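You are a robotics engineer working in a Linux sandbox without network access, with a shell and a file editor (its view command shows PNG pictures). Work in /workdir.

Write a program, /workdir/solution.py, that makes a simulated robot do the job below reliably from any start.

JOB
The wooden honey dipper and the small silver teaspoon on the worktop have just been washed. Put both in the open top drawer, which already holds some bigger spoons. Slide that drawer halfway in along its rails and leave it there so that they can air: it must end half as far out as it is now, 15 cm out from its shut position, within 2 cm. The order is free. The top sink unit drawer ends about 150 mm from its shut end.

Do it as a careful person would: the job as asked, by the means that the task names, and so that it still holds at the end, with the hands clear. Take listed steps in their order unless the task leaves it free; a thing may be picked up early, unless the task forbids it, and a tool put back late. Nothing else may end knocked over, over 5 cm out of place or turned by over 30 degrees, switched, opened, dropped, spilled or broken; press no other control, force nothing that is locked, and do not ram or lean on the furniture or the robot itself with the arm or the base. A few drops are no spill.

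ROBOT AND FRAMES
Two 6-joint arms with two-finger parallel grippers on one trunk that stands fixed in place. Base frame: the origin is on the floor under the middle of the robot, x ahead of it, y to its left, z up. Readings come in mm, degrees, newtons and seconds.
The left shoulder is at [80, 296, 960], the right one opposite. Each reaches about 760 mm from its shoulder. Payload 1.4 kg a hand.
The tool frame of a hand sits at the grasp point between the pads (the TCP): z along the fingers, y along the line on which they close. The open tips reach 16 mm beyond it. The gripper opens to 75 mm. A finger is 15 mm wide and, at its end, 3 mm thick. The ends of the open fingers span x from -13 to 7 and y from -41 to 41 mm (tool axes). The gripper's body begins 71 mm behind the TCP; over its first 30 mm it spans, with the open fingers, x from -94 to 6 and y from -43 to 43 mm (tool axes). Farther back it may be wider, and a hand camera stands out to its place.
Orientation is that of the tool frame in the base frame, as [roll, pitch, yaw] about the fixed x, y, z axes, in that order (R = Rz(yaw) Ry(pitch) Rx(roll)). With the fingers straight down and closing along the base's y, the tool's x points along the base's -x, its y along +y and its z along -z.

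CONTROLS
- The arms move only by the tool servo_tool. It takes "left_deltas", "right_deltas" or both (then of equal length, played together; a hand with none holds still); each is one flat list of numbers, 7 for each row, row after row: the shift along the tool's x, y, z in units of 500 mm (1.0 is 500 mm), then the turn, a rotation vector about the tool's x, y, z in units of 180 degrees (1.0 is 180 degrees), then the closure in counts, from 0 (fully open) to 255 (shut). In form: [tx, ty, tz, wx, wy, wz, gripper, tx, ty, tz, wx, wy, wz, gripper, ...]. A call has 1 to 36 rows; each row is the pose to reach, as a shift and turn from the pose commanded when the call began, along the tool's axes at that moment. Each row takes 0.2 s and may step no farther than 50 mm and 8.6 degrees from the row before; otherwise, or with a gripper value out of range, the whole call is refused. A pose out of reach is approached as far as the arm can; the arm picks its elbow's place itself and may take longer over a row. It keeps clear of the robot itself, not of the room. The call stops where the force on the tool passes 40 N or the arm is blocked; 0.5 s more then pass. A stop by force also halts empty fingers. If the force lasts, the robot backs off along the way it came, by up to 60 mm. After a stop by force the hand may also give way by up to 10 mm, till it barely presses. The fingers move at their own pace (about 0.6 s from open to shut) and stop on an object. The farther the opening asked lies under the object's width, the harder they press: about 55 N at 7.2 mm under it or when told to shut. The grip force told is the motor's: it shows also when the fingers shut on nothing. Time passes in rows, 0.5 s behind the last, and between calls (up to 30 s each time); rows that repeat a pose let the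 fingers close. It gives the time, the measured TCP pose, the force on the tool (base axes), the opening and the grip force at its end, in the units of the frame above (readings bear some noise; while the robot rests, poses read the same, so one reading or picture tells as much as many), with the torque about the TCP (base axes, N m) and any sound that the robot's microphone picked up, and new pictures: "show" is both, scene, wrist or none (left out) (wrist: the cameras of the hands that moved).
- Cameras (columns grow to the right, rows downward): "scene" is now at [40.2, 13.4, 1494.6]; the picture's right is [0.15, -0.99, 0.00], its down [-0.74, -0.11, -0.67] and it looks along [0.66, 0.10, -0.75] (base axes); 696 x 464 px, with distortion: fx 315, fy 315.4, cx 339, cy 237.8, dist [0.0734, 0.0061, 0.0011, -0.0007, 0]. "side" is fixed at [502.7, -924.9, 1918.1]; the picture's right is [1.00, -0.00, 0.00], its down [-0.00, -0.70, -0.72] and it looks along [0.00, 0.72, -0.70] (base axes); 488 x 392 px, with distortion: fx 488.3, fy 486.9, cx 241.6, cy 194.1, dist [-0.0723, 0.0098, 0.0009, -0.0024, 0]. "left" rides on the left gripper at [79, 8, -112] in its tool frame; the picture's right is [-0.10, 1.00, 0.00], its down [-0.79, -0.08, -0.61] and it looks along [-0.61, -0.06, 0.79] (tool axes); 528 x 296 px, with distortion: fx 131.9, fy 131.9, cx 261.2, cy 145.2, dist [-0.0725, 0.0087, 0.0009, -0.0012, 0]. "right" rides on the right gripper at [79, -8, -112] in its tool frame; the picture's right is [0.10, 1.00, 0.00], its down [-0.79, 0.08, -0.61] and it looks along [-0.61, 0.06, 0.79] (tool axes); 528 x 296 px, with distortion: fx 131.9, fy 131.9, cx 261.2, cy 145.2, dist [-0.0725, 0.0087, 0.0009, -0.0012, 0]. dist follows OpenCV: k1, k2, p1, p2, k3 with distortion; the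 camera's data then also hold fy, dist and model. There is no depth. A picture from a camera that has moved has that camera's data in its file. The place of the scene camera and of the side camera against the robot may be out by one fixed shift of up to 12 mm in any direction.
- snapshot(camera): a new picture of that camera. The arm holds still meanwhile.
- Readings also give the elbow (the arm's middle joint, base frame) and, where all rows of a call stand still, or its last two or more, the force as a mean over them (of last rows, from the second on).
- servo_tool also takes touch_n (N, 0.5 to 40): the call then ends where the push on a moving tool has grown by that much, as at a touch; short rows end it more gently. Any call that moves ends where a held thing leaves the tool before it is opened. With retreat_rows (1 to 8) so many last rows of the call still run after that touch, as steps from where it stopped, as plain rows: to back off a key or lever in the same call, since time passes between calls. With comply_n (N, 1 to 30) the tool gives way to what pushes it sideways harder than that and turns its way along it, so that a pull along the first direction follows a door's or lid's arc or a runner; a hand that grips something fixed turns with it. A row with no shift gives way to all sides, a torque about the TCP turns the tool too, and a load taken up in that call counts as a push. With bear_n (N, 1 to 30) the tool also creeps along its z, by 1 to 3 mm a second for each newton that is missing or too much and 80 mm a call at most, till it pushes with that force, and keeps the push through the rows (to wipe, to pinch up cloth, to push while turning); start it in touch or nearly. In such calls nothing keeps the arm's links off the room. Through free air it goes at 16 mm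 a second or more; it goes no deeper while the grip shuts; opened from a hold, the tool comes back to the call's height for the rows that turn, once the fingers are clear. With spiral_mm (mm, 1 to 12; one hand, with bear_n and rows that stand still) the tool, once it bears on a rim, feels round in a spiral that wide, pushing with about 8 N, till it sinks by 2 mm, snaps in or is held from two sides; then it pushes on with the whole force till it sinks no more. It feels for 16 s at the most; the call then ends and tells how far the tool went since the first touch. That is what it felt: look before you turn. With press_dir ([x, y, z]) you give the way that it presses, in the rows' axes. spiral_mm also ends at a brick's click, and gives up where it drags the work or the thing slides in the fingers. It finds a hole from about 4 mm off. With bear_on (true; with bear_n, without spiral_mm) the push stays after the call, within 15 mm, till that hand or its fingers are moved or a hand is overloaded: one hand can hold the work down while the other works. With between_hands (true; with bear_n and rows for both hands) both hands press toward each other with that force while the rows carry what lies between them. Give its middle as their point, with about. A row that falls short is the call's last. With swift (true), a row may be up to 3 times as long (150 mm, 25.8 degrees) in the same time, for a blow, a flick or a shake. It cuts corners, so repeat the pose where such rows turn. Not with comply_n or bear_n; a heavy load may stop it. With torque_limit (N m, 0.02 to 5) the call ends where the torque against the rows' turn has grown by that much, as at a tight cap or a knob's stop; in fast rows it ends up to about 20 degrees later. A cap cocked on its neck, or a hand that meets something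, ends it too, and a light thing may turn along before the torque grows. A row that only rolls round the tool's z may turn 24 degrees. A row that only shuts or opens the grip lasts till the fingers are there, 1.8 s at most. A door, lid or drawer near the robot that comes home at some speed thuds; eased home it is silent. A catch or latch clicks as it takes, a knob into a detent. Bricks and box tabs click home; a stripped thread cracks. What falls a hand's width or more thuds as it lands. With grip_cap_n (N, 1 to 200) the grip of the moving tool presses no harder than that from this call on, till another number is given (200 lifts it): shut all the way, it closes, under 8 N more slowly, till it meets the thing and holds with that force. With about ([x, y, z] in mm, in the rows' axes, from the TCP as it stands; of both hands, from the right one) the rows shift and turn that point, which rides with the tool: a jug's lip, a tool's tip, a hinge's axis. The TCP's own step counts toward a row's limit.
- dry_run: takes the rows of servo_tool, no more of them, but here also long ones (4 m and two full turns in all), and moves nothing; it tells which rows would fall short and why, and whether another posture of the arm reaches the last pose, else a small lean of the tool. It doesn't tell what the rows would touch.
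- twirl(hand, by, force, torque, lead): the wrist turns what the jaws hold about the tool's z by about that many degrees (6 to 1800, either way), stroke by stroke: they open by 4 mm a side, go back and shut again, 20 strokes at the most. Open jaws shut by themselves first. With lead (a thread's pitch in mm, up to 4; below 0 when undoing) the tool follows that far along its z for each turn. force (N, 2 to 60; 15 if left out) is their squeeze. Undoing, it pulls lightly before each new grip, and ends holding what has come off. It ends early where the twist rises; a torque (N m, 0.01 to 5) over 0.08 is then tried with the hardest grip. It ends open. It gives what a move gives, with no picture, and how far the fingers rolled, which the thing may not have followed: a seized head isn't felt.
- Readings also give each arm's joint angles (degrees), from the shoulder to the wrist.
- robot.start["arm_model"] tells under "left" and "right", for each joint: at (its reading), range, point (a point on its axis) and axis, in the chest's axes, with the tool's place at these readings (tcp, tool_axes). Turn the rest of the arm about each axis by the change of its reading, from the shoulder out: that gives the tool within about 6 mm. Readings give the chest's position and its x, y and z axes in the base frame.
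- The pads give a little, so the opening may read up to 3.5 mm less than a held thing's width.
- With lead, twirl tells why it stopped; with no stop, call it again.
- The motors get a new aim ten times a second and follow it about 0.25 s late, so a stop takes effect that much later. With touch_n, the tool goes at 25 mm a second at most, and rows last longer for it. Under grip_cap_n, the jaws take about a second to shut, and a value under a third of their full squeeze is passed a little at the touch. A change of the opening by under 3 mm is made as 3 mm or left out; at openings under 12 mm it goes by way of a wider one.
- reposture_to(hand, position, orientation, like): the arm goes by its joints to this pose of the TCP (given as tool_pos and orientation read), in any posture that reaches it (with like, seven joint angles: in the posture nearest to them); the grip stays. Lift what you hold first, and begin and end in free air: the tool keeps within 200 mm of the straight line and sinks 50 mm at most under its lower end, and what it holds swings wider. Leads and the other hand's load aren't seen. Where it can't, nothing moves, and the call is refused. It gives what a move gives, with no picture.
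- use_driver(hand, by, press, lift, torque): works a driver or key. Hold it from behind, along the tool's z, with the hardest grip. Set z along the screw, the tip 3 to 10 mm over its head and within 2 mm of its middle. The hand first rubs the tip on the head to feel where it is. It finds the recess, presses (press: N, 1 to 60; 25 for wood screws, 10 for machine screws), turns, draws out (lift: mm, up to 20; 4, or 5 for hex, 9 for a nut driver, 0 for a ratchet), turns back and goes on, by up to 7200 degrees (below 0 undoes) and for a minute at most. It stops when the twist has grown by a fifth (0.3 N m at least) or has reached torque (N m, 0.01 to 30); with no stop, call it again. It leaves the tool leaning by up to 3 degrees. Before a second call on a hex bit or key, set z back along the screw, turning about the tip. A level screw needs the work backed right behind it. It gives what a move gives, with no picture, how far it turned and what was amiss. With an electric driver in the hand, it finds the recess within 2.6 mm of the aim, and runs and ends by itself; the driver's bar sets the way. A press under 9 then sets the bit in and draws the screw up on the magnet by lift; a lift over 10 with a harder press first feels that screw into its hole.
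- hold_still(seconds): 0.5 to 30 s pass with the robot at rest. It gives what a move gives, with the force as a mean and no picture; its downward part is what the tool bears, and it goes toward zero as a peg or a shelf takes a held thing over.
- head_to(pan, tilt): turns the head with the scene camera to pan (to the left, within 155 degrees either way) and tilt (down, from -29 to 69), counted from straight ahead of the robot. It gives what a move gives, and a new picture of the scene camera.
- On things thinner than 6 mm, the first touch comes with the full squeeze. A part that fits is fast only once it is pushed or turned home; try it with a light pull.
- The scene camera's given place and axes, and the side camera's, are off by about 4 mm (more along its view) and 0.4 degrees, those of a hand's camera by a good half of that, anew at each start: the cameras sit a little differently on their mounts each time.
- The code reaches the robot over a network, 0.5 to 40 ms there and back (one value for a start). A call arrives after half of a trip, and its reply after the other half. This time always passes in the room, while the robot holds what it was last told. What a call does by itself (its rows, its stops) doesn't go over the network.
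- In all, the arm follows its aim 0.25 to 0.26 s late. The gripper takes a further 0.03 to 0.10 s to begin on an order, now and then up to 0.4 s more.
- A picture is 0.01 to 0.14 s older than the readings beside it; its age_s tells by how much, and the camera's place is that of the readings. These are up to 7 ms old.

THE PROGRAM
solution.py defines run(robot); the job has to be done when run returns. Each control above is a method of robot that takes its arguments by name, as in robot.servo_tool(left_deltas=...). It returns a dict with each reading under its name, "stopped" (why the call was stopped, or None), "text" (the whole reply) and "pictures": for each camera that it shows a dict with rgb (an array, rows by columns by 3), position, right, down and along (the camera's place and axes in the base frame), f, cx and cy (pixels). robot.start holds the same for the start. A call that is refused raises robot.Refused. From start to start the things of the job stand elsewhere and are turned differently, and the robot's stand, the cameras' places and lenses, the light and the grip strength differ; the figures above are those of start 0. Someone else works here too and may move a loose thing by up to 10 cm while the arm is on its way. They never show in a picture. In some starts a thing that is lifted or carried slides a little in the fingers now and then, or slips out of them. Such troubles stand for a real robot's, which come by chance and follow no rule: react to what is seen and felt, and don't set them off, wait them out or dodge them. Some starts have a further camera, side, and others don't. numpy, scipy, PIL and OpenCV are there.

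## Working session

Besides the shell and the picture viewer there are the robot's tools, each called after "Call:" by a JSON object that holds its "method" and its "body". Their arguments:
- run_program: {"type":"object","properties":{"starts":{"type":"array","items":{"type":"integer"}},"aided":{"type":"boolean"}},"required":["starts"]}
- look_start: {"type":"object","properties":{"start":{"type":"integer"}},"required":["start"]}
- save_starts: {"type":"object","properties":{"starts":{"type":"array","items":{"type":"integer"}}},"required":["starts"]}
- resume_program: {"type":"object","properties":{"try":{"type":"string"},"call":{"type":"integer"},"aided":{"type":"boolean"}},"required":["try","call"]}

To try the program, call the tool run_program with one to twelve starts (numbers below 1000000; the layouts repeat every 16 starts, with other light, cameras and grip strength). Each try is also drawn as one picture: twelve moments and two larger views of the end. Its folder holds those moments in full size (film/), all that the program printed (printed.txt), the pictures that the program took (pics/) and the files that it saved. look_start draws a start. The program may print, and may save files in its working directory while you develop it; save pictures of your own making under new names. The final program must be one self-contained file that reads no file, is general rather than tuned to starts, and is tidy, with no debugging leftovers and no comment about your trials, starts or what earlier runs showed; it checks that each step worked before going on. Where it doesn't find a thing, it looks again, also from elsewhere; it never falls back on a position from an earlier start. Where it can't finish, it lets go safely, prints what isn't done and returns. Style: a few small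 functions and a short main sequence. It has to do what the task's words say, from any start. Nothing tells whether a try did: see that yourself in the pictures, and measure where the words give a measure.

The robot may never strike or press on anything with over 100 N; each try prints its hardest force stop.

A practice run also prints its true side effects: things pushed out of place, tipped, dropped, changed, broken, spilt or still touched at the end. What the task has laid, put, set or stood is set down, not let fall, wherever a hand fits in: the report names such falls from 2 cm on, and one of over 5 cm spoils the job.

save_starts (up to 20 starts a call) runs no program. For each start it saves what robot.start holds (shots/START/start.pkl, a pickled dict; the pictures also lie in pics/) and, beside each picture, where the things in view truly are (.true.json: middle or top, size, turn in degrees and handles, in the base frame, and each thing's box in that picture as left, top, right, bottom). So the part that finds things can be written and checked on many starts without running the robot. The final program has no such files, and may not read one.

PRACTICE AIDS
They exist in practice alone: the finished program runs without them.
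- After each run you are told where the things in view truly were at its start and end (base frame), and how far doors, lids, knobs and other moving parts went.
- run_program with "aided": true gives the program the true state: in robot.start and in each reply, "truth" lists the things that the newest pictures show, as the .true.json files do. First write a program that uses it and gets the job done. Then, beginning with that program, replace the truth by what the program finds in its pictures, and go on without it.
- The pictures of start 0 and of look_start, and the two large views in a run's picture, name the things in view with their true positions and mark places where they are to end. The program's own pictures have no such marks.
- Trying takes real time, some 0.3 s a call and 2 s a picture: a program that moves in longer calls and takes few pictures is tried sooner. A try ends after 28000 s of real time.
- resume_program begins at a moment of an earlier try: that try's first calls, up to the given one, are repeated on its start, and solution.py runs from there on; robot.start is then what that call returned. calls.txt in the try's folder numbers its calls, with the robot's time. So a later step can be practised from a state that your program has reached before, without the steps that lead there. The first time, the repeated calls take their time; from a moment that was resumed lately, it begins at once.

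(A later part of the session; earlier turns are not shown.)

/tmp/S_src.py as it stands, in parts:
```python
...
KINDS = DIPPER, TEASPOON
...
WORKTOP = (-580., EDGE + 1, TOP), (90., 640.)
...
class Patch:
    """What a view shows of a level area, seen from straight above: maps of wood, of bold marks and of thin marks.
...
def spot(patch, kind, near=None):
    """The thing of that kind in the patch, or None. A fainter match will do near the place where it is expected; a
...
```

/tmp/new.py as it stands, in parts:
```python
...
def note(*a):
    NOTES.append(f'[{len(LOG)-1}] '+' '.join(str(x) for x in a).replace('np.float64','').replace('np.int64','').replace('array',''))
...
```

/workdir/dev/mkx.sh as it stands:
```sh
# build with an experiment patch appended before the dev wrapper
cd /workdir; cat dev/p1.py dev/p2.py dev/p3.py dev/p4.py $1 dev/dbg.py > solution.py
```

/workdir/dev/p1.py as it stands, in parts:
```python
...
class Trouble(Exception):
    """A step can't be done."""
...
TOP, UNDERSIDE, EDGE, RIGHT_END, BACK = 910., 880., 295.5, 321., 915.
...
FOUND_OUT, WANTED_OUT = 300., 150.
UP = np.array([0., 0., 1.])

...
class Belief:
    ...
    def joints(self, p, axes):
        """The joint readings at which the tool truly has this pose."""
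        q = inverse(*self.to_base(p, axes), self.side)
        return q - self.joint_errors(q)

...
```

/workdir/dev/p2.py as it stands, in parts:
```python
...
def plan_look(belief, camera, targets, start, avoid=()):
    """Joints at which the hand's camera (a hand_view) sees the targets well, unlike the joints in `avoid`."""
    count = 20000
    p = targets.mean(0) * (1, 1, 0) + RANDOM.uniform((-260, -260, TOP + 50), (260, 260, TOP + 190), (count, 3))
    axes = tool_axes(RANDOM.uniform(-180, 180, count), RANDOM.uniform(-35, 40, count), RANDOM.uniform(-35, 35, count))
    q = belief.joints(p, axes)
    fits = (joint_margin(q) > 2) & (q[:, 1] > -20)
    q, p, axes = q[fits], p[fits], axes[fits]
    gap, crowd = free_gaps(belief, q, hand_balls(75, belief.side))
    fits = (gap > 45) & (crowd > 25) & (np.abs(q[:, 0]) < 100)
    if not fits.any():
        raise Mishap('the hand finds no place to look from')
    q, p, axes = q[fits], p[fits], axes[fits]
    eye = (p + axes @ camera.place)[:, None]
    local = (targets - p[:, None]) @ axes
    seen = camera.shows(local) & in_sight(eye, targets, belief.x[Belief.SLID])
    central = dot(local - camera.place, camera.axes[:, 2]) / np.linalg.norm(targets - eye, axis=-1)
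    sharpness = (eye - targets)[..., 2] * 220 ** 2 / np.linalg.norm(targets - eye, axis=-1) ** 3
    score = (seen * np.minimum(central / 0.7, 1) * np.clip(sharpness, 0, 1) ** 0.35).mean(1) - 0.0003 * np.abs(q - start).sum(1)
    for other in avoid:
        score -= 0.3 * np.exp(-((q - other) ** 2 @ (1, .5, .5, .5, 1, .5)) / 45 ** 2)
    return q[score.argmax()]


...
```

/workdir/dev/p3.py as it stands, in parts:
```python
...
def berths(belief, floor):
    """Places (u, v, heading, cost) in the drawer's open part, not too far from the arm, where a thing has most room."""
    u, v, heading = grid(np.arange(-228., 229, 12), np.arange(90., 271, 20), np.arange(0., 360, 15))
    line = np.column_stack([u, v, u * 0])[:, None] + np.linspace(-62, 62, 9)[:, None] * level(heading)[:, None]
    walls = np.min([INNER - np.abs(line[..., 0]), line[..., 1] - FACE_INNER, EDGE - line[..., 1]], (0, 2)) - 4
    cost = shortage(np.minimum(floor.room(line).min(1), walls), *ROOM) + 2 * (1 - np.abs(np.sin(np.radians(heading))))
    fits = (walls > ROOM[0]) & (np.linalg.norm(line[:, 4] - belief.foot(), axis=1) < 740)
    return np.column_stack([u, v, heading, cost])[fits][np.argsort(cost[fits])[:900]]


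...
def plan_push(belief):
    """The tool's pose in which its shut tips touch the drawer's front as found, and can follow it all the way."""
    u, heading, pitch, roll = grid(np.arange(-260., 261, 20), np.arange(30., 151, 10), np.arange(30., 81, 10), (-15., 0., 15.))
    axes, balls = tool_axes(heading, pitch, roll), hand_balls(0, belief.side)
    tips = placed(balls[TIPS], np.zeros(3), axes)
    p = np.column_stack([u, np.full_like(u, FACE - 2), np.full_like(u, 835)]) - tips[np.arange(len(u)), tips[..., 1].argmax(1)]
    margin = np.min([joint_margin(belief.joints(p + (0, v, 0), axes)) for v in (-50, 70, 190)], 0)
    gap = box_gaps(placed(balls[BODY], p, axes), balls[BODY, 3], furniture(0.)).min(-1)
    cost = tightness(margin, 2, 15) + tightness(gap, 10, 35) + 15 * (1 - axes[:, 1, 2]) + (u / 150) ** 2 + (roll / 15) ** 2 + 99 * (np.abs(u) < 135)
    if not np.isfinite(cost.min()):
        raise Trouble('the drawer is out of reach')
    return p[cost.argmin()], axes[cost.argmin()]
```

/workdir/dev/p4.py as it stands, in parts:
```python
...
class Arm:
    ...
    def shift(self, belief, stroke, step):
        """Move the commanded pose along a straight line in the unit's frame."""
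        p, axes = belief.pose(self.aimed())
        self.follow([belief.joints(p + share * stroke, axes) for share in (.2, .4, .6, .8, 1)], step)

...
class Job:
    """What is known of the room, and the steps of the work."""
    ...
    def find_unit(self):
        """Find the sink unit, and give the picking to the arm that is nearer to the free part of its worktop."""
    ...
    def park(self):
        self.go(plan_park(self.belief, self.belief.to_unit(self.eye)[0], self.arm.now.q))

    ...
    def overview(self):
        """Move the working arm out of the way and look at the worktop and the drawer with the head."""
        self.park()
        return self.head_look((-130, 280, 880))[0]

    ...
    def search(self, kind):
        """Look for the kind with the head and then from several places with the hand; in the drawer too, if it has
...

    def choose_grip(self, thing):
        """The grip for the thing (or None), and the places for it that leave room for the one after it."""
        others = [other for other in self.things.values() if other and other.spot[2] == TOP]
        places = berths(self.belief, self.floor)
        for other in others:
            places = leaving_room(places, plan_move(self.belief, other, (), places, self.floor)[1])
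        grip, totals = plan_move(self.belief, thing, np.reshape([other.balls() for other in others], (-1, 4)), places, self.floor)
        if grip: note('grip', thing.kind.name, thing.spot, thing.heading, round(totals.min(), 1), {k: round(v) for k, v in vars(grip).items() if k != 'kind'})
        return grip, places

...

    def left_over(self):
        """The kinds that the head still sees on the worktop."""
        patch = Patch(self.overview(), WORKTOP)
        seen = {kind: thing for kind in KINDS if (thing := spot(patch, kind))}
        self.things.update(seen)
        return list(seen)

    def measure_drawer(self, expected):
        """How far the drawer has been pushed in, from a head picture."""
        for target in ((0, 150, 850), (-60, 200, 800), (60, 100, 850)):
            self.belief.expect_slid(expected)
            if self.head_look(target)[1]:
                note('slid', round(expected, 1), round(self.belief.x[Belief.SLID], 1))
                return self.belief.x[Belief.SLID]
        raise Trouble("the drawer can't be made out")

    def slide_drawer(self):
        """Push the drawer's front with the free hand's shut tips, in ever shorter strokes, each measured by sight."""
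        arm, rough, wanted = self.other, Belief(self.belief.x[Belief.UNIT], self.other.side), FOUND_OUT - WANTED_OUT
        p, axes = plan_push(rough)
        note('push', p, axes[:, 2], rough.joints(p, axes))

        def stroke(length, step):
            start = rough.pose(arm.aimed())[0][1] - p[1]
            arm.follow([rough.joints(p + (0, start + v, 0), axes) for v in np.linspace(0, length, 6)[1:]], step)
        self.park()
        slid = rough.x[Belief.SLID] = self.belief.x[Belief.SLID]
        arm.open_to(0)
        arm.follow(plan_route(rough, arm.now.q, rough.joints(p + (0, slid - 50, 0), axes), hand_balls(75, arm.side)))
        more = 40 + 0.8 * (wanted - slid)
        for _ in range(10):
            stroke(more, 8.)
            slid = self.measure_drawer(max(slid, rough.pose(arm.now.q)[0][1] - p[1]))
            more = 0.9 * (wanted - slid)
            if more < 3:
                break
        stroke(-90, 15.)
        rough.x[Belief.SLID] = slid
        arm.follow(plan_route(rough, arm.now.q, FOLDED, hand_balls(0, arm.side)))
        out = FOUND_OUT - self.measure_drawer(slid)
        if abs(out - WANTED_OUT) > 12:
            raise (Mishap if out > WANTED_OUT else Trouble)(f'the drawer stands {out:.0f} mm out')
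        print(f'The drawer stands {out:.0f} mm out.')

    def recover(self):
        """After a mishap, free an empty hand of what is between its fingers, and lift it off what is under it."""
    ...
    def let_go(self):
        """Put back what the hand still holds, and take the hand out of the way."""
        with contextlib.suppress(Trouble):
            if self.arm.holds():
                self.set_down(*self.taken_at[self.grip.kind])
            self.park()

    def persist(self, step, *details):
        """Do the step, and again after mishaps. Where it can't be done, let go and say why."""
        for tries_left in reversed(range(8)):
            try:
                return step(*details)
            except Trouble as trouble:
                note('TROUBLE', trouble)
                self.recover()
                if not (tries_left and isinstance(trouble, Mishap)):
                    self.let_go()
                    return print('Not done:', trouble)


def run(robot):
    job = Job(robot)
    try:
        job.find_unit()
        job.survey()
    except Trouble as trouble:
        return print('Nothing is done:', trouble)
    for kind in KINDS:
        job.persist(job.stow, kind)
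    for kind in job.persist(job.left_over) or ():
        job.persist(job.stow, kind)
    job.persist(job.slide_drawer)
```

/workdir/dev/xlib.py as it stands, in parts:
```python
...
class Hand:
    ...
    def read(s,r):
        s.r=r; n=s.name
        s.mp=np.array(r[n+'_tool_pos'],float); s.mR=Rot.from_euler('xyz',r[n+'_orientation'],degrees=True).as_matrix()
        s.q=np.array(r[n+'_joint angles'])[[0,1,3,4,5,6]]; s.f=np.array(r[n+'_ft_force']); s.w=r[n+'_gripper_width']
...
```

```bash
cd /workdir && python3 dev/sum.py '017_*'; echo; sed -n 1,48p runs/017_start6/notes.txt | grep -v lower | cut -c1-200
```

```text
017_start0: hW1.06 tW0.95 z-5/-10 hW1.13 tW0.90
  [27] hon (-179,358,176) c20 s10 k9 p45 r0 hW1.16 >(-178,358,176) z0/-13 w6.5 w6.5 lay c17 (-60,190,225) w6.5 z5/-2 w6.5 hD1.14
  [45] tea (-397,356,139) c12 s-5 k0 p-10 r-5 tW0.93 >(-394,354,141) z-2/-12 w5.9 w5.9 lay c11 (-168,170,270) w5.9 z-2/-4 w5.9 tD0.32 hW0.01 tW0.32
  push 92 145 148 148
017_start1: hW1.18 tW0.88 z-3/-10 hW1.16 tW0.87
  [28] hon (-237,424,165) c23 s10 k18 p40 r10 hW1.25 >(-237,422,165) z4/-11 w6.4 w6.4 lay c15 (-60,210,225) w6.4 z6/-4 w6.4 hD1.07
  [45] tea (-390,476,185) c20 s-5 k0 p30 r5 tW0.82 >(-392,475,184) z1/-11 w5.8 w5.8 lay c18 (-60,130,210) w5.8 z2/-4 w5.8 tD0.33 hW0.02 tW0.36
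  push 95 144 150 150
017_start2: hW1.17 tW0.78 z-3/-10 hW1.08 tW0.77
  [26] RAKE hon (-90,376,143) z6/-13 raked(-66,9,6) !![35] the honey dipper lies too far for a grip hW1.14
  [39] hon (-151,382,143) c42 s10 k54 p50 r5 hW0.86 >(-155,382,145) z3/-11 w6.4 w6.4 lay c16 (-48,150,210) w6.4 z5/-4 w6.4 hD1.00
  [56] tea (-323,446,21) c11 s-20 k0 p35 r0 tW0.94 >(-327,444,21) z-2/-13 w6.1 w6.1 lay c6 (-60,210,45) w6.1 z1/-4 w6.1 tD0.26 hW0.02 tW0.39
  push 105 145 150 150
017_start5: hW1.04 tW0.94 z-2/-10 hW1.10 tW1.00
  [27] hon (-134,421,333) c66 s-45 k18 p50 r20 hW0.58 !![29] the honey dipper is no longer where it was seen hW1.10
  [31] hon (-135,421,333) c67 s-45 k27 p50 r20 hW0.73 >(-150,426,158)
  [33] hon (-150,426,158) c58 s52 k36 p50 r5 hW0.28 !![35] the honey dipper is no longer where it was seen hW1.09
  [37] hon (-134,421,333) c67 s-45 k27 p50 r20 hW0.71 >(-152,427,157)
  [39] hon (-152,427,157) c57 s10 k27 p50 r20 hW0.83 >(-148,426,159) z10/-13 w6.8 w6.8 lay c17 (-60,130,135) w6.8 z4/-4 w6.5 hD0.88
  [56] tea (-326,520,231) c21 s8 k0 p40 r0 tW0.88 >(-330,515,230) z-2/-11 w5.0 w5.0 lay c16 (-48,190,150) w5.0 z4/-2 w5.0 fit0.42 tD0.77 hW0.02 tW0.32
  push 102 146 149 149
017_start6: hW1.05 tW0.81 z0/-12 hW0.04 tW0.93 hW0.04 hW0.07 hW0.14 hW0.07 !![33] the honey dipper is not to be seen
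  [34] tea (-400,451,311) c10 s-5 k-18 p35 r-5 fit0.49 tW0.78 >(-402,451,311) z4/-13 w5.5 w5.3 lay c6 (-60,170,135) w5.3 z6/-2 w5.3 tD0.54 hW0.00 tW0.46
  push 96 144 150 149
017_start7: hW1.13 tW0.81 z-3/-10 hW1.08 tW0.80
  [27] RAKE hon (-98,398,311) z-2/-13 raked(-67,-3,1) !![38] the honey dipper lies too far for a grip hW1.13
  [42] RAKE hon (-162,389,300) z-1/-14 raked(-66,6,2) !![52] the honey dipper lies too far for a grip hW1.19
  [56] hon (-233,384,271) c25 s10 k-18 p50 r0 hW1.12 >(-234,380,271) z-2/-12 w6.3 w6.3 lay c18 (-60,210,225) w6.3 z2/-4 w6.3 hD1.10
  [74] tea (-352,380,12) c24 s-5 k0 p40 r0 tW0.84 >(-357,381,13) z-2/-11 w5.9 w5.9 lay c21 (-48,150,30) w5.9 z1/-2 w5.9 tD0.18 hW0.00 tW0.42
  push 104 146 149 148
017_start9: hW0.90 tW1.10 z0/-10 hW0.84 tW1.13
  [24] RAKE hon (-161,470,298) z14/-14 raked(-77,-30,1) !![33] the honey dipper lies too far for a grip hW0.96
  [37] hon (-204,455,278) c41 s10 k-54 p50 r0 hW0.76 >(-199,455,276) z5/-13 w6.6 w6.6 lay c17 (-60,210,225) w6.6 z9/-4 w6.6 fit0.47 hD1.03
  [55] tea (-394,343,185) c20 s-5 k0 p10 r5 tW1.06 >(-397,343,183) z3/-13 w5.6 w5.6 lay c16 (-168,170,90) w5.6 z2/-3 w5.6 tD0.51 hW0.02 tW0.29
  push 98 145 149 149

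[2] unit [93. 92. 92. 17. 15. 16.]
[5] learn 141 0.79 [-1.2] [-0. -0. -0. -0. -0. -0.]
[5]   spot honey dipper 910.0 [(1.05, ([-232.5,  348.6]), (64.75)), (0.75, ([-230.1,  352.3]), (244.5))]
[5]   spot teaspoon 910.0 [(0.81, ([-400.4,  452.6]), (311.25)), (0.49, ([-112.3,  539.5]), (233.25))]
[7] learn 62 0.67 [-0.9] [-0.1 -0.8 -0.2  0.5 -0.1 -0.5]
[9] learn 90 0.65 [-0.9] [-0.2 -0.7 -0.1  0.3 -0.2 -0.7]
[11] learn 94 0.6 [-0.4] [-0.3 -0.7 -0.1 -0.1 -0.2 -0.6]
[11] shove 152 693.6340615077931
[25] learn 141 0.74 [-0.4] [-0.3 -0.7 -0.1 -0.1 -0.2 -0.6]
[25]   spot honey dipper 910.0 [(0.04, ([-395.7,  448. ]), (134.0)), (0.04, ([-364.4,  476.3]), (256.0))]
[25]   spot teaspoon 910.0 [(0.93, ([-399.6,  450.9]), (310.75)), (0.45, ([-111.8,  541. ]), (233.25))]
[27] learn 141 0.74 [-0.5] [-0.3 -0.7 -0.1 -0.1 -0.2 -0.6]
[27]   spot honey dipper 910.0 [(0.04, ([-395.7,  448. ]), (134.0)), (0.04, ([-367.4,  477.6]), (258.75))]
[29] learn 45 0.62 [-0.] [-0.1 -0.6 -0.1 -0.3 -0.3 -0.2]
[29]   spot honey dipper 910.0 [(0.07, ([-391.5,  467. ]), (288.5))]
[31] learn 29 0.55 [-0.1] [-0.1 -0.6 -0.  -0.3 -0.4 -0.3]
[31]   spot honey dipper 910.0 [(0.14, ([-489. ,  295.8]), (0.0)), (0.1, ([-488.3,  296.7]), (178.5))]
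[33] learn 41 0.7 [-0.2] [-0.1 -0.6  0.  -0.5 -0.4 -0.2]
[33]   spot honey dipper 910.0 [(0.07, ([-334.2,  400.9]), (150.5)), (-0.0, ([-521.5,  289.2]), (-2.0))]
[33] TROUBLE the honey dipper is not to be seen
[34] grip teaspoon [-399.6  450.9  910. ] 310.75 10.3 {'s': -5, 'way': -1, 'skew': -18, 'pitch': 35, 'roll': -5, 'opening': 41, 'sink': 2}
[36] learn 2 0.49 [-0.3] [-0.1 -0.6  0.  -0.4 -0.4 -0.2]
[36]   spot teaspoon 910.0 [(0.78, ([-402.1,  451.4]), (310.75)), (0.3, ([-178.9,  473.8]), (48.0))]
[36] seen [-402.1  451.4  910. ] 310.75
[44] width 5.5
[45] width 5.3
[45] lay 5.5 ((-60.0), (170.0), (135.0)) [ 38.3  76.8  41.5  13.5  82.1 -60.1]
[46] width 5.3
[50] width 5.3
[53] learn 46 0.55 [-0.2] [-0.  -0.4 -0.1 -0.5 -0.3 -0.2]
```

View /workdir/runs/017_start6/film.png

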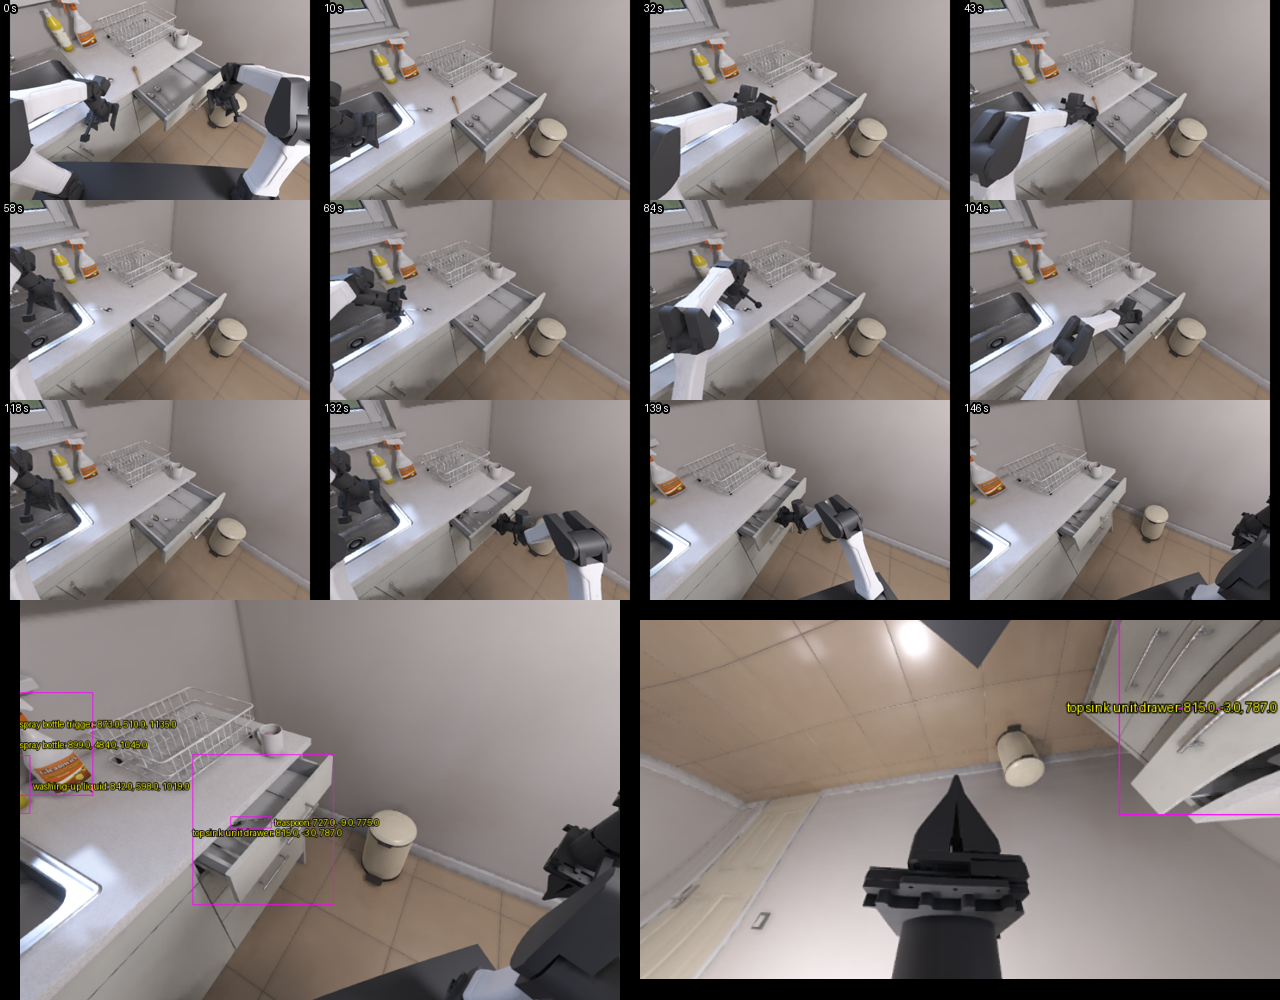

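```bash
cd /workdir && mkdir -p dev/old2 && cp dev/p[1-4].py dev/old2/ && python3 - <<'EOF'
s=open('dev/p4.py').read()
# one straight-line helper for both the rake and the drawer
a=s.index("\n        def stroke(length, step):"); b=s.index("        self.park()\n        slid = rough")
s=s[:a]+s[b:]
s=s.replace("            stroke(more, 8.)\n","            arm.shift(rough, more * INWARD, 8.)\n").replace("        stroke(-90, 15.)\n","        arm.shift(rough, -90 * INWARD, 15.)\n")
s=s.replace("rough.joints(p + (0, slid - 50, 0), axes)","rough.joints(p + (slid - 50) * INWARD, axes)")
s=s.replace('''    def choose_grip(self, thing):''','''    def on_worktop(self):
        return [thing for thing in self.things.values() if thing and thing.spot[2] == TOP]

    def choose_grip(self, thing):''')
s=s.replace('''        others = [other for other in self.things.values() if other and other.spot[2] == TOP]
        places = berths(self.belief, self.floor)
''','''        others, places = self.on_worktop(), berths(self.belief, self.floor)
''')
a=s.index("    def left_over(self):"); b=s.index("    def measure_drawer")
s=s[:a]+'''    def check_worktop(self):
        """Take note of any thing that the head still sees on the worktop."""
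        patch = Patch(self.overview(), WORKTOP)
        self.things.update({kind: thing for kind in KINDS if (thing := spot(patch, kind))})

'''+s[b:]
a=s.index("    def persist(self, step, *details):")
s=s[:a]+'''    def persist(self, step, *details):
        """Do the step, and again after mishaps. Where it can't be done, let go and give the reason."""
        for tries_left in reversed(range(10)):
            try:
                return step(*details)
            except Trouble as trouble:
                note('TROUBLE', trouble)
                self.recover()
                if not (tries_left and isinstance(trouble, Mishap)):
                    self.let_go()
                    return trouble


def run(robot):
    job = Job(robot)
    try:
        job.find_unit()
    except Trouble as trouble:
        return print('Nothing is done:', trouble)
    if trouble := job.persist(job.survey):
        return print('Nothing is done:', trouble)
    troubles = {kind.name: job.persist(job.stow, kind) for kind in KINDS}
    job.persist(job.check_worktop)
    for thing in job.on_worktop():
        troubles[thing.kind.name] = job.persist(job.stow, thing.kind)
    troubles['drawer'] = job.persist(job.slide_drawer)
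    for part, trouble in troubles.items():
        print(f'{part}: not done, as {trouble}' if trouble else f'{part}: done')
'''
open('dev/p4.py','w').write(s)
s=open('dev/p1.py').read()
s=s.replace("UP = np.array([0., 0., 1.])","INWARD, UP = np.array([0., 1., 0.]), np.array([0., 0., 1.])")
open('dev/p1.py','w').write(s)
s=open('dev/p3.py').read()
s=s.replace("belief.joints(p + (0, v, 0), axes)","belief.joints(p + v * INWARD, axes)")
s=s.replace('''    return np.column_stack([u, v, heading, cost])[fits]''','''    if not fits.any():
        raise Trouble('the drawer is out of reach')
    return np.column_stack([u, v, heading, cost])[fits]''')
open('dev/p3.py','w').write(s)
EOF
cat > dev/final.py <<'EOF'
import re
src=''.join(open(f'/workdir/dev/p{i}.py').read() for i in (1,2,3,4))
src=''.join(l for l in src.splitlines(True) if not re.search(r'\bnote\(',l))
open('/workdir/dev/final_solution.py','w').write(src)
EOF
python3 dev/final.py; python3 -m pyflakes dev/final_solution.py; awk 'length>120{print FILENAME":"FNR": "$0}' dev/p[1-4].py | grep -v "note("
```

```text
dev/p1.py:61:     edges += [((-FACE_HALF, v, z), (FACE_HALF, v, z), 1) for v, z in ((face, FACE_TOP), (inner, FACE_TOP), (face, FACE_FOOT))]
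dev/p1.py:120:     return root + HAND_LENGTH * z + HAND_CRANK * x, np.stack([x, np.cross(z, x), z], -1), np.stack([shoulder, elbow, wrist, root], -2)
dev/p1.py:245:             tries = tries + np.linalg.solve(info, ((pull * miss).sum(2) @ jac - (tries + step) @ stiffness)[..., None])[..., 0]
dev/p1.py:266:         fields[z] = np.pad(cv2.GaussianBlur(np.dstack([field.real, field.imag]), (0, 0), 1.5)[::2, ::2], ((pad,) * 2,) * 2 + ((0, 0),))
dev/p1.py:273:             for i, j, _ in np.rint(np.linspace(a, b, int(np.linalg.norm(b - a) / 40)) @ axes.T / cell).astype(int) + pad:
dev/p1.py:284:     SPREAD = [15, 15, 1.5, 2] + [6, 6, 6, .4, .4, .4] + [1, 1, 1, 2, 2, 4] + [.5, .5, .5] + [1.5, 1.5, 1.5, .25, .25, .25]
dev/p1.py:338:         return View(picture, own.blind, p + tool @ (own.place + error[:3]), tool @ own.axes @ turn(error[3:]), self.x[self.SLID])
dev/p1.py:344:         jac = np.array([[*(o.place - view.place), *turn_between(view.axes, o.axes), o.slid - view.slid] for o in others]).T / 0.1
dev/p1.py:356:     finger = np.array([(7, -2, 18), (7, 6, 18), (-14, -2, 18), (-14, 6, 18), (0, -3, -64), (0, 33, -64), (-70, -3, -50), (-70, 33, -50)])
dev/p2.py:10:         self.name, self.wooden, self.neck, self.profile, self.grips = name, wooden, neck, np.array(profile, float), grips
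dev/p2.py:19: DIPPER = Kind('honey dipper', True, 30, [(-70, 4, 4), (28, 4, 10.5), (40, 10, 11.3), (52, 12, 12), (63, 9, 12.7), (70, 4, 13)],
dev/p2.py:68:         bold = cv2.morphologyEx(squash(relief(light, 35), 0.2), cv2.MORPH_CLOSE, cv2.getStructuringElement(cv2.MORPH_ELLIPSE, (5, 5)))
dev/p2.py:70:         self.wood = squash(np.maximum(cv2.GaussianBlur(relief(flat[..., 0] - flat[..., 2], 35), (0, 0), 0.6), 0), 0.15) * self.seen
dev/p2.py:94:     """Points (along, across, height) of the head, the ring round it, the handle, its sides and the ground farther off."""
dev/p2.py:124:         for shifts, turns in (((-5, 0, 5), np.arange(0, 360, 4)), (np.arange(-6, 7, 2),) * 2, (np.arange(-1.5, 2, .75),) * 2):
dev/p2.py:187:     finger = [(5, 1.5, 14, 2), (-11, 1.5, 14, 2), (-4, 7, -15, 8), (-14, 12, -38, 13), (-15, 15, -60, 15), (-48, 15, -62, 15), (-80, 15, -64, 15)]
dev/p2.py:190:     return np.array(balls + [(-44, 0, -120, 32), (-44, 0, -155, 32), (84, 8 * side, -119, 19), (45, 4 * side, -122, 9)], float)
dev/p2.py:231:         vias = np.clip(best + scale * sway * RANDOM.normal(size=(120, 2, 6)) * RANDOM.random((120, 1, 1)), JOINT_LOW, JOINT_HIGH)
dev/p2.py:237:         cost += (np.maximum(35 - gap, 0) ** 2).mean(1) / 5 + (np.maximum(20 - crowd, 0) ** 2).mean(1) / 10 + 20 * np.maximum(ends - gap.min(1), 0)
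dev/p2.py:270:     score = (seen * np.minimum(central / 0.7, 1) * np.clip(sharpness, 0, 1) ** 0.35).mean(1) - 0.0003 * np.abs(q - start).sum(1)
dev/p3.py:45:     cost = tightness(np.minimum(walls, edge), 6, 30) + tightness(box_gaps(centres[..., BODY, :], radii[BODY], boxes).min((1, 2)), 4, 25)
dev/p3.py:93:     return [(cost[i], Grip(thing.kind, s[fits[i]], *(a[fits[i]] for a in angles))) for i in np.argsort(cost) if np.isfinite(cost[i])]
dev/p3.py:109:     """The likelier ways to lay the gripped thing on the places: the index of each one's place, its cost and tool pose."""
dev/p3.py:122:     """The grip that serves best both to take the thing and to lay it (or None), and what it costs to get it to each place."""
dev/p3.py:147:     s, *angles = grid(np.arange(-60., 61, 15), np.arange(-180., 180, 10), np.arange(-20., 51, 10), np.arange(-60., 61, 5))
dev/p3.py:162:     u, heading, pitch, roll = grid(np.arange(-260., 261, 20), np.arange(30., 151, 10), np.arange(30., 81, 10), (-15., 0., 15.))
dev/p3.py:165:     p = np.column_stack([u, np.full_like(u, FACE - 2), np.full_like(u, 835)]) - tips[np.arange(len(u)), tips[..., 1].argmax(1)]
dev/p3.py:168:     cost = tightness(margin, 2, 15) + tightness(gap, 10, 35) + 15 * (1 - axes[:, 1, 2]) + (u / 150) ** 2 + (roll / 15) ** 2 + 99 * (np.abs(u) < 135)
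dev/p4.py:16:         rows = [(*((p - p0) @ axes0 / 500), *(axes0.T @ turn_between(axes0, axes) / 180), self.closure) for p, axes in poses]
dev/p4.py:41:         way = np.r_[0, np.cumsum(np.maximum(np.linalg.norm(np.diff(p, axis=0), axis=1) / step, turned / min(7, step / 4)))]
dev/p4.py:175:         grip, totals = plan_move(self.belief, thing, np.reshape([other.balls() for other in others], (-1, 4)), places, self.floor)
python3.13: No module named pyflakes
```

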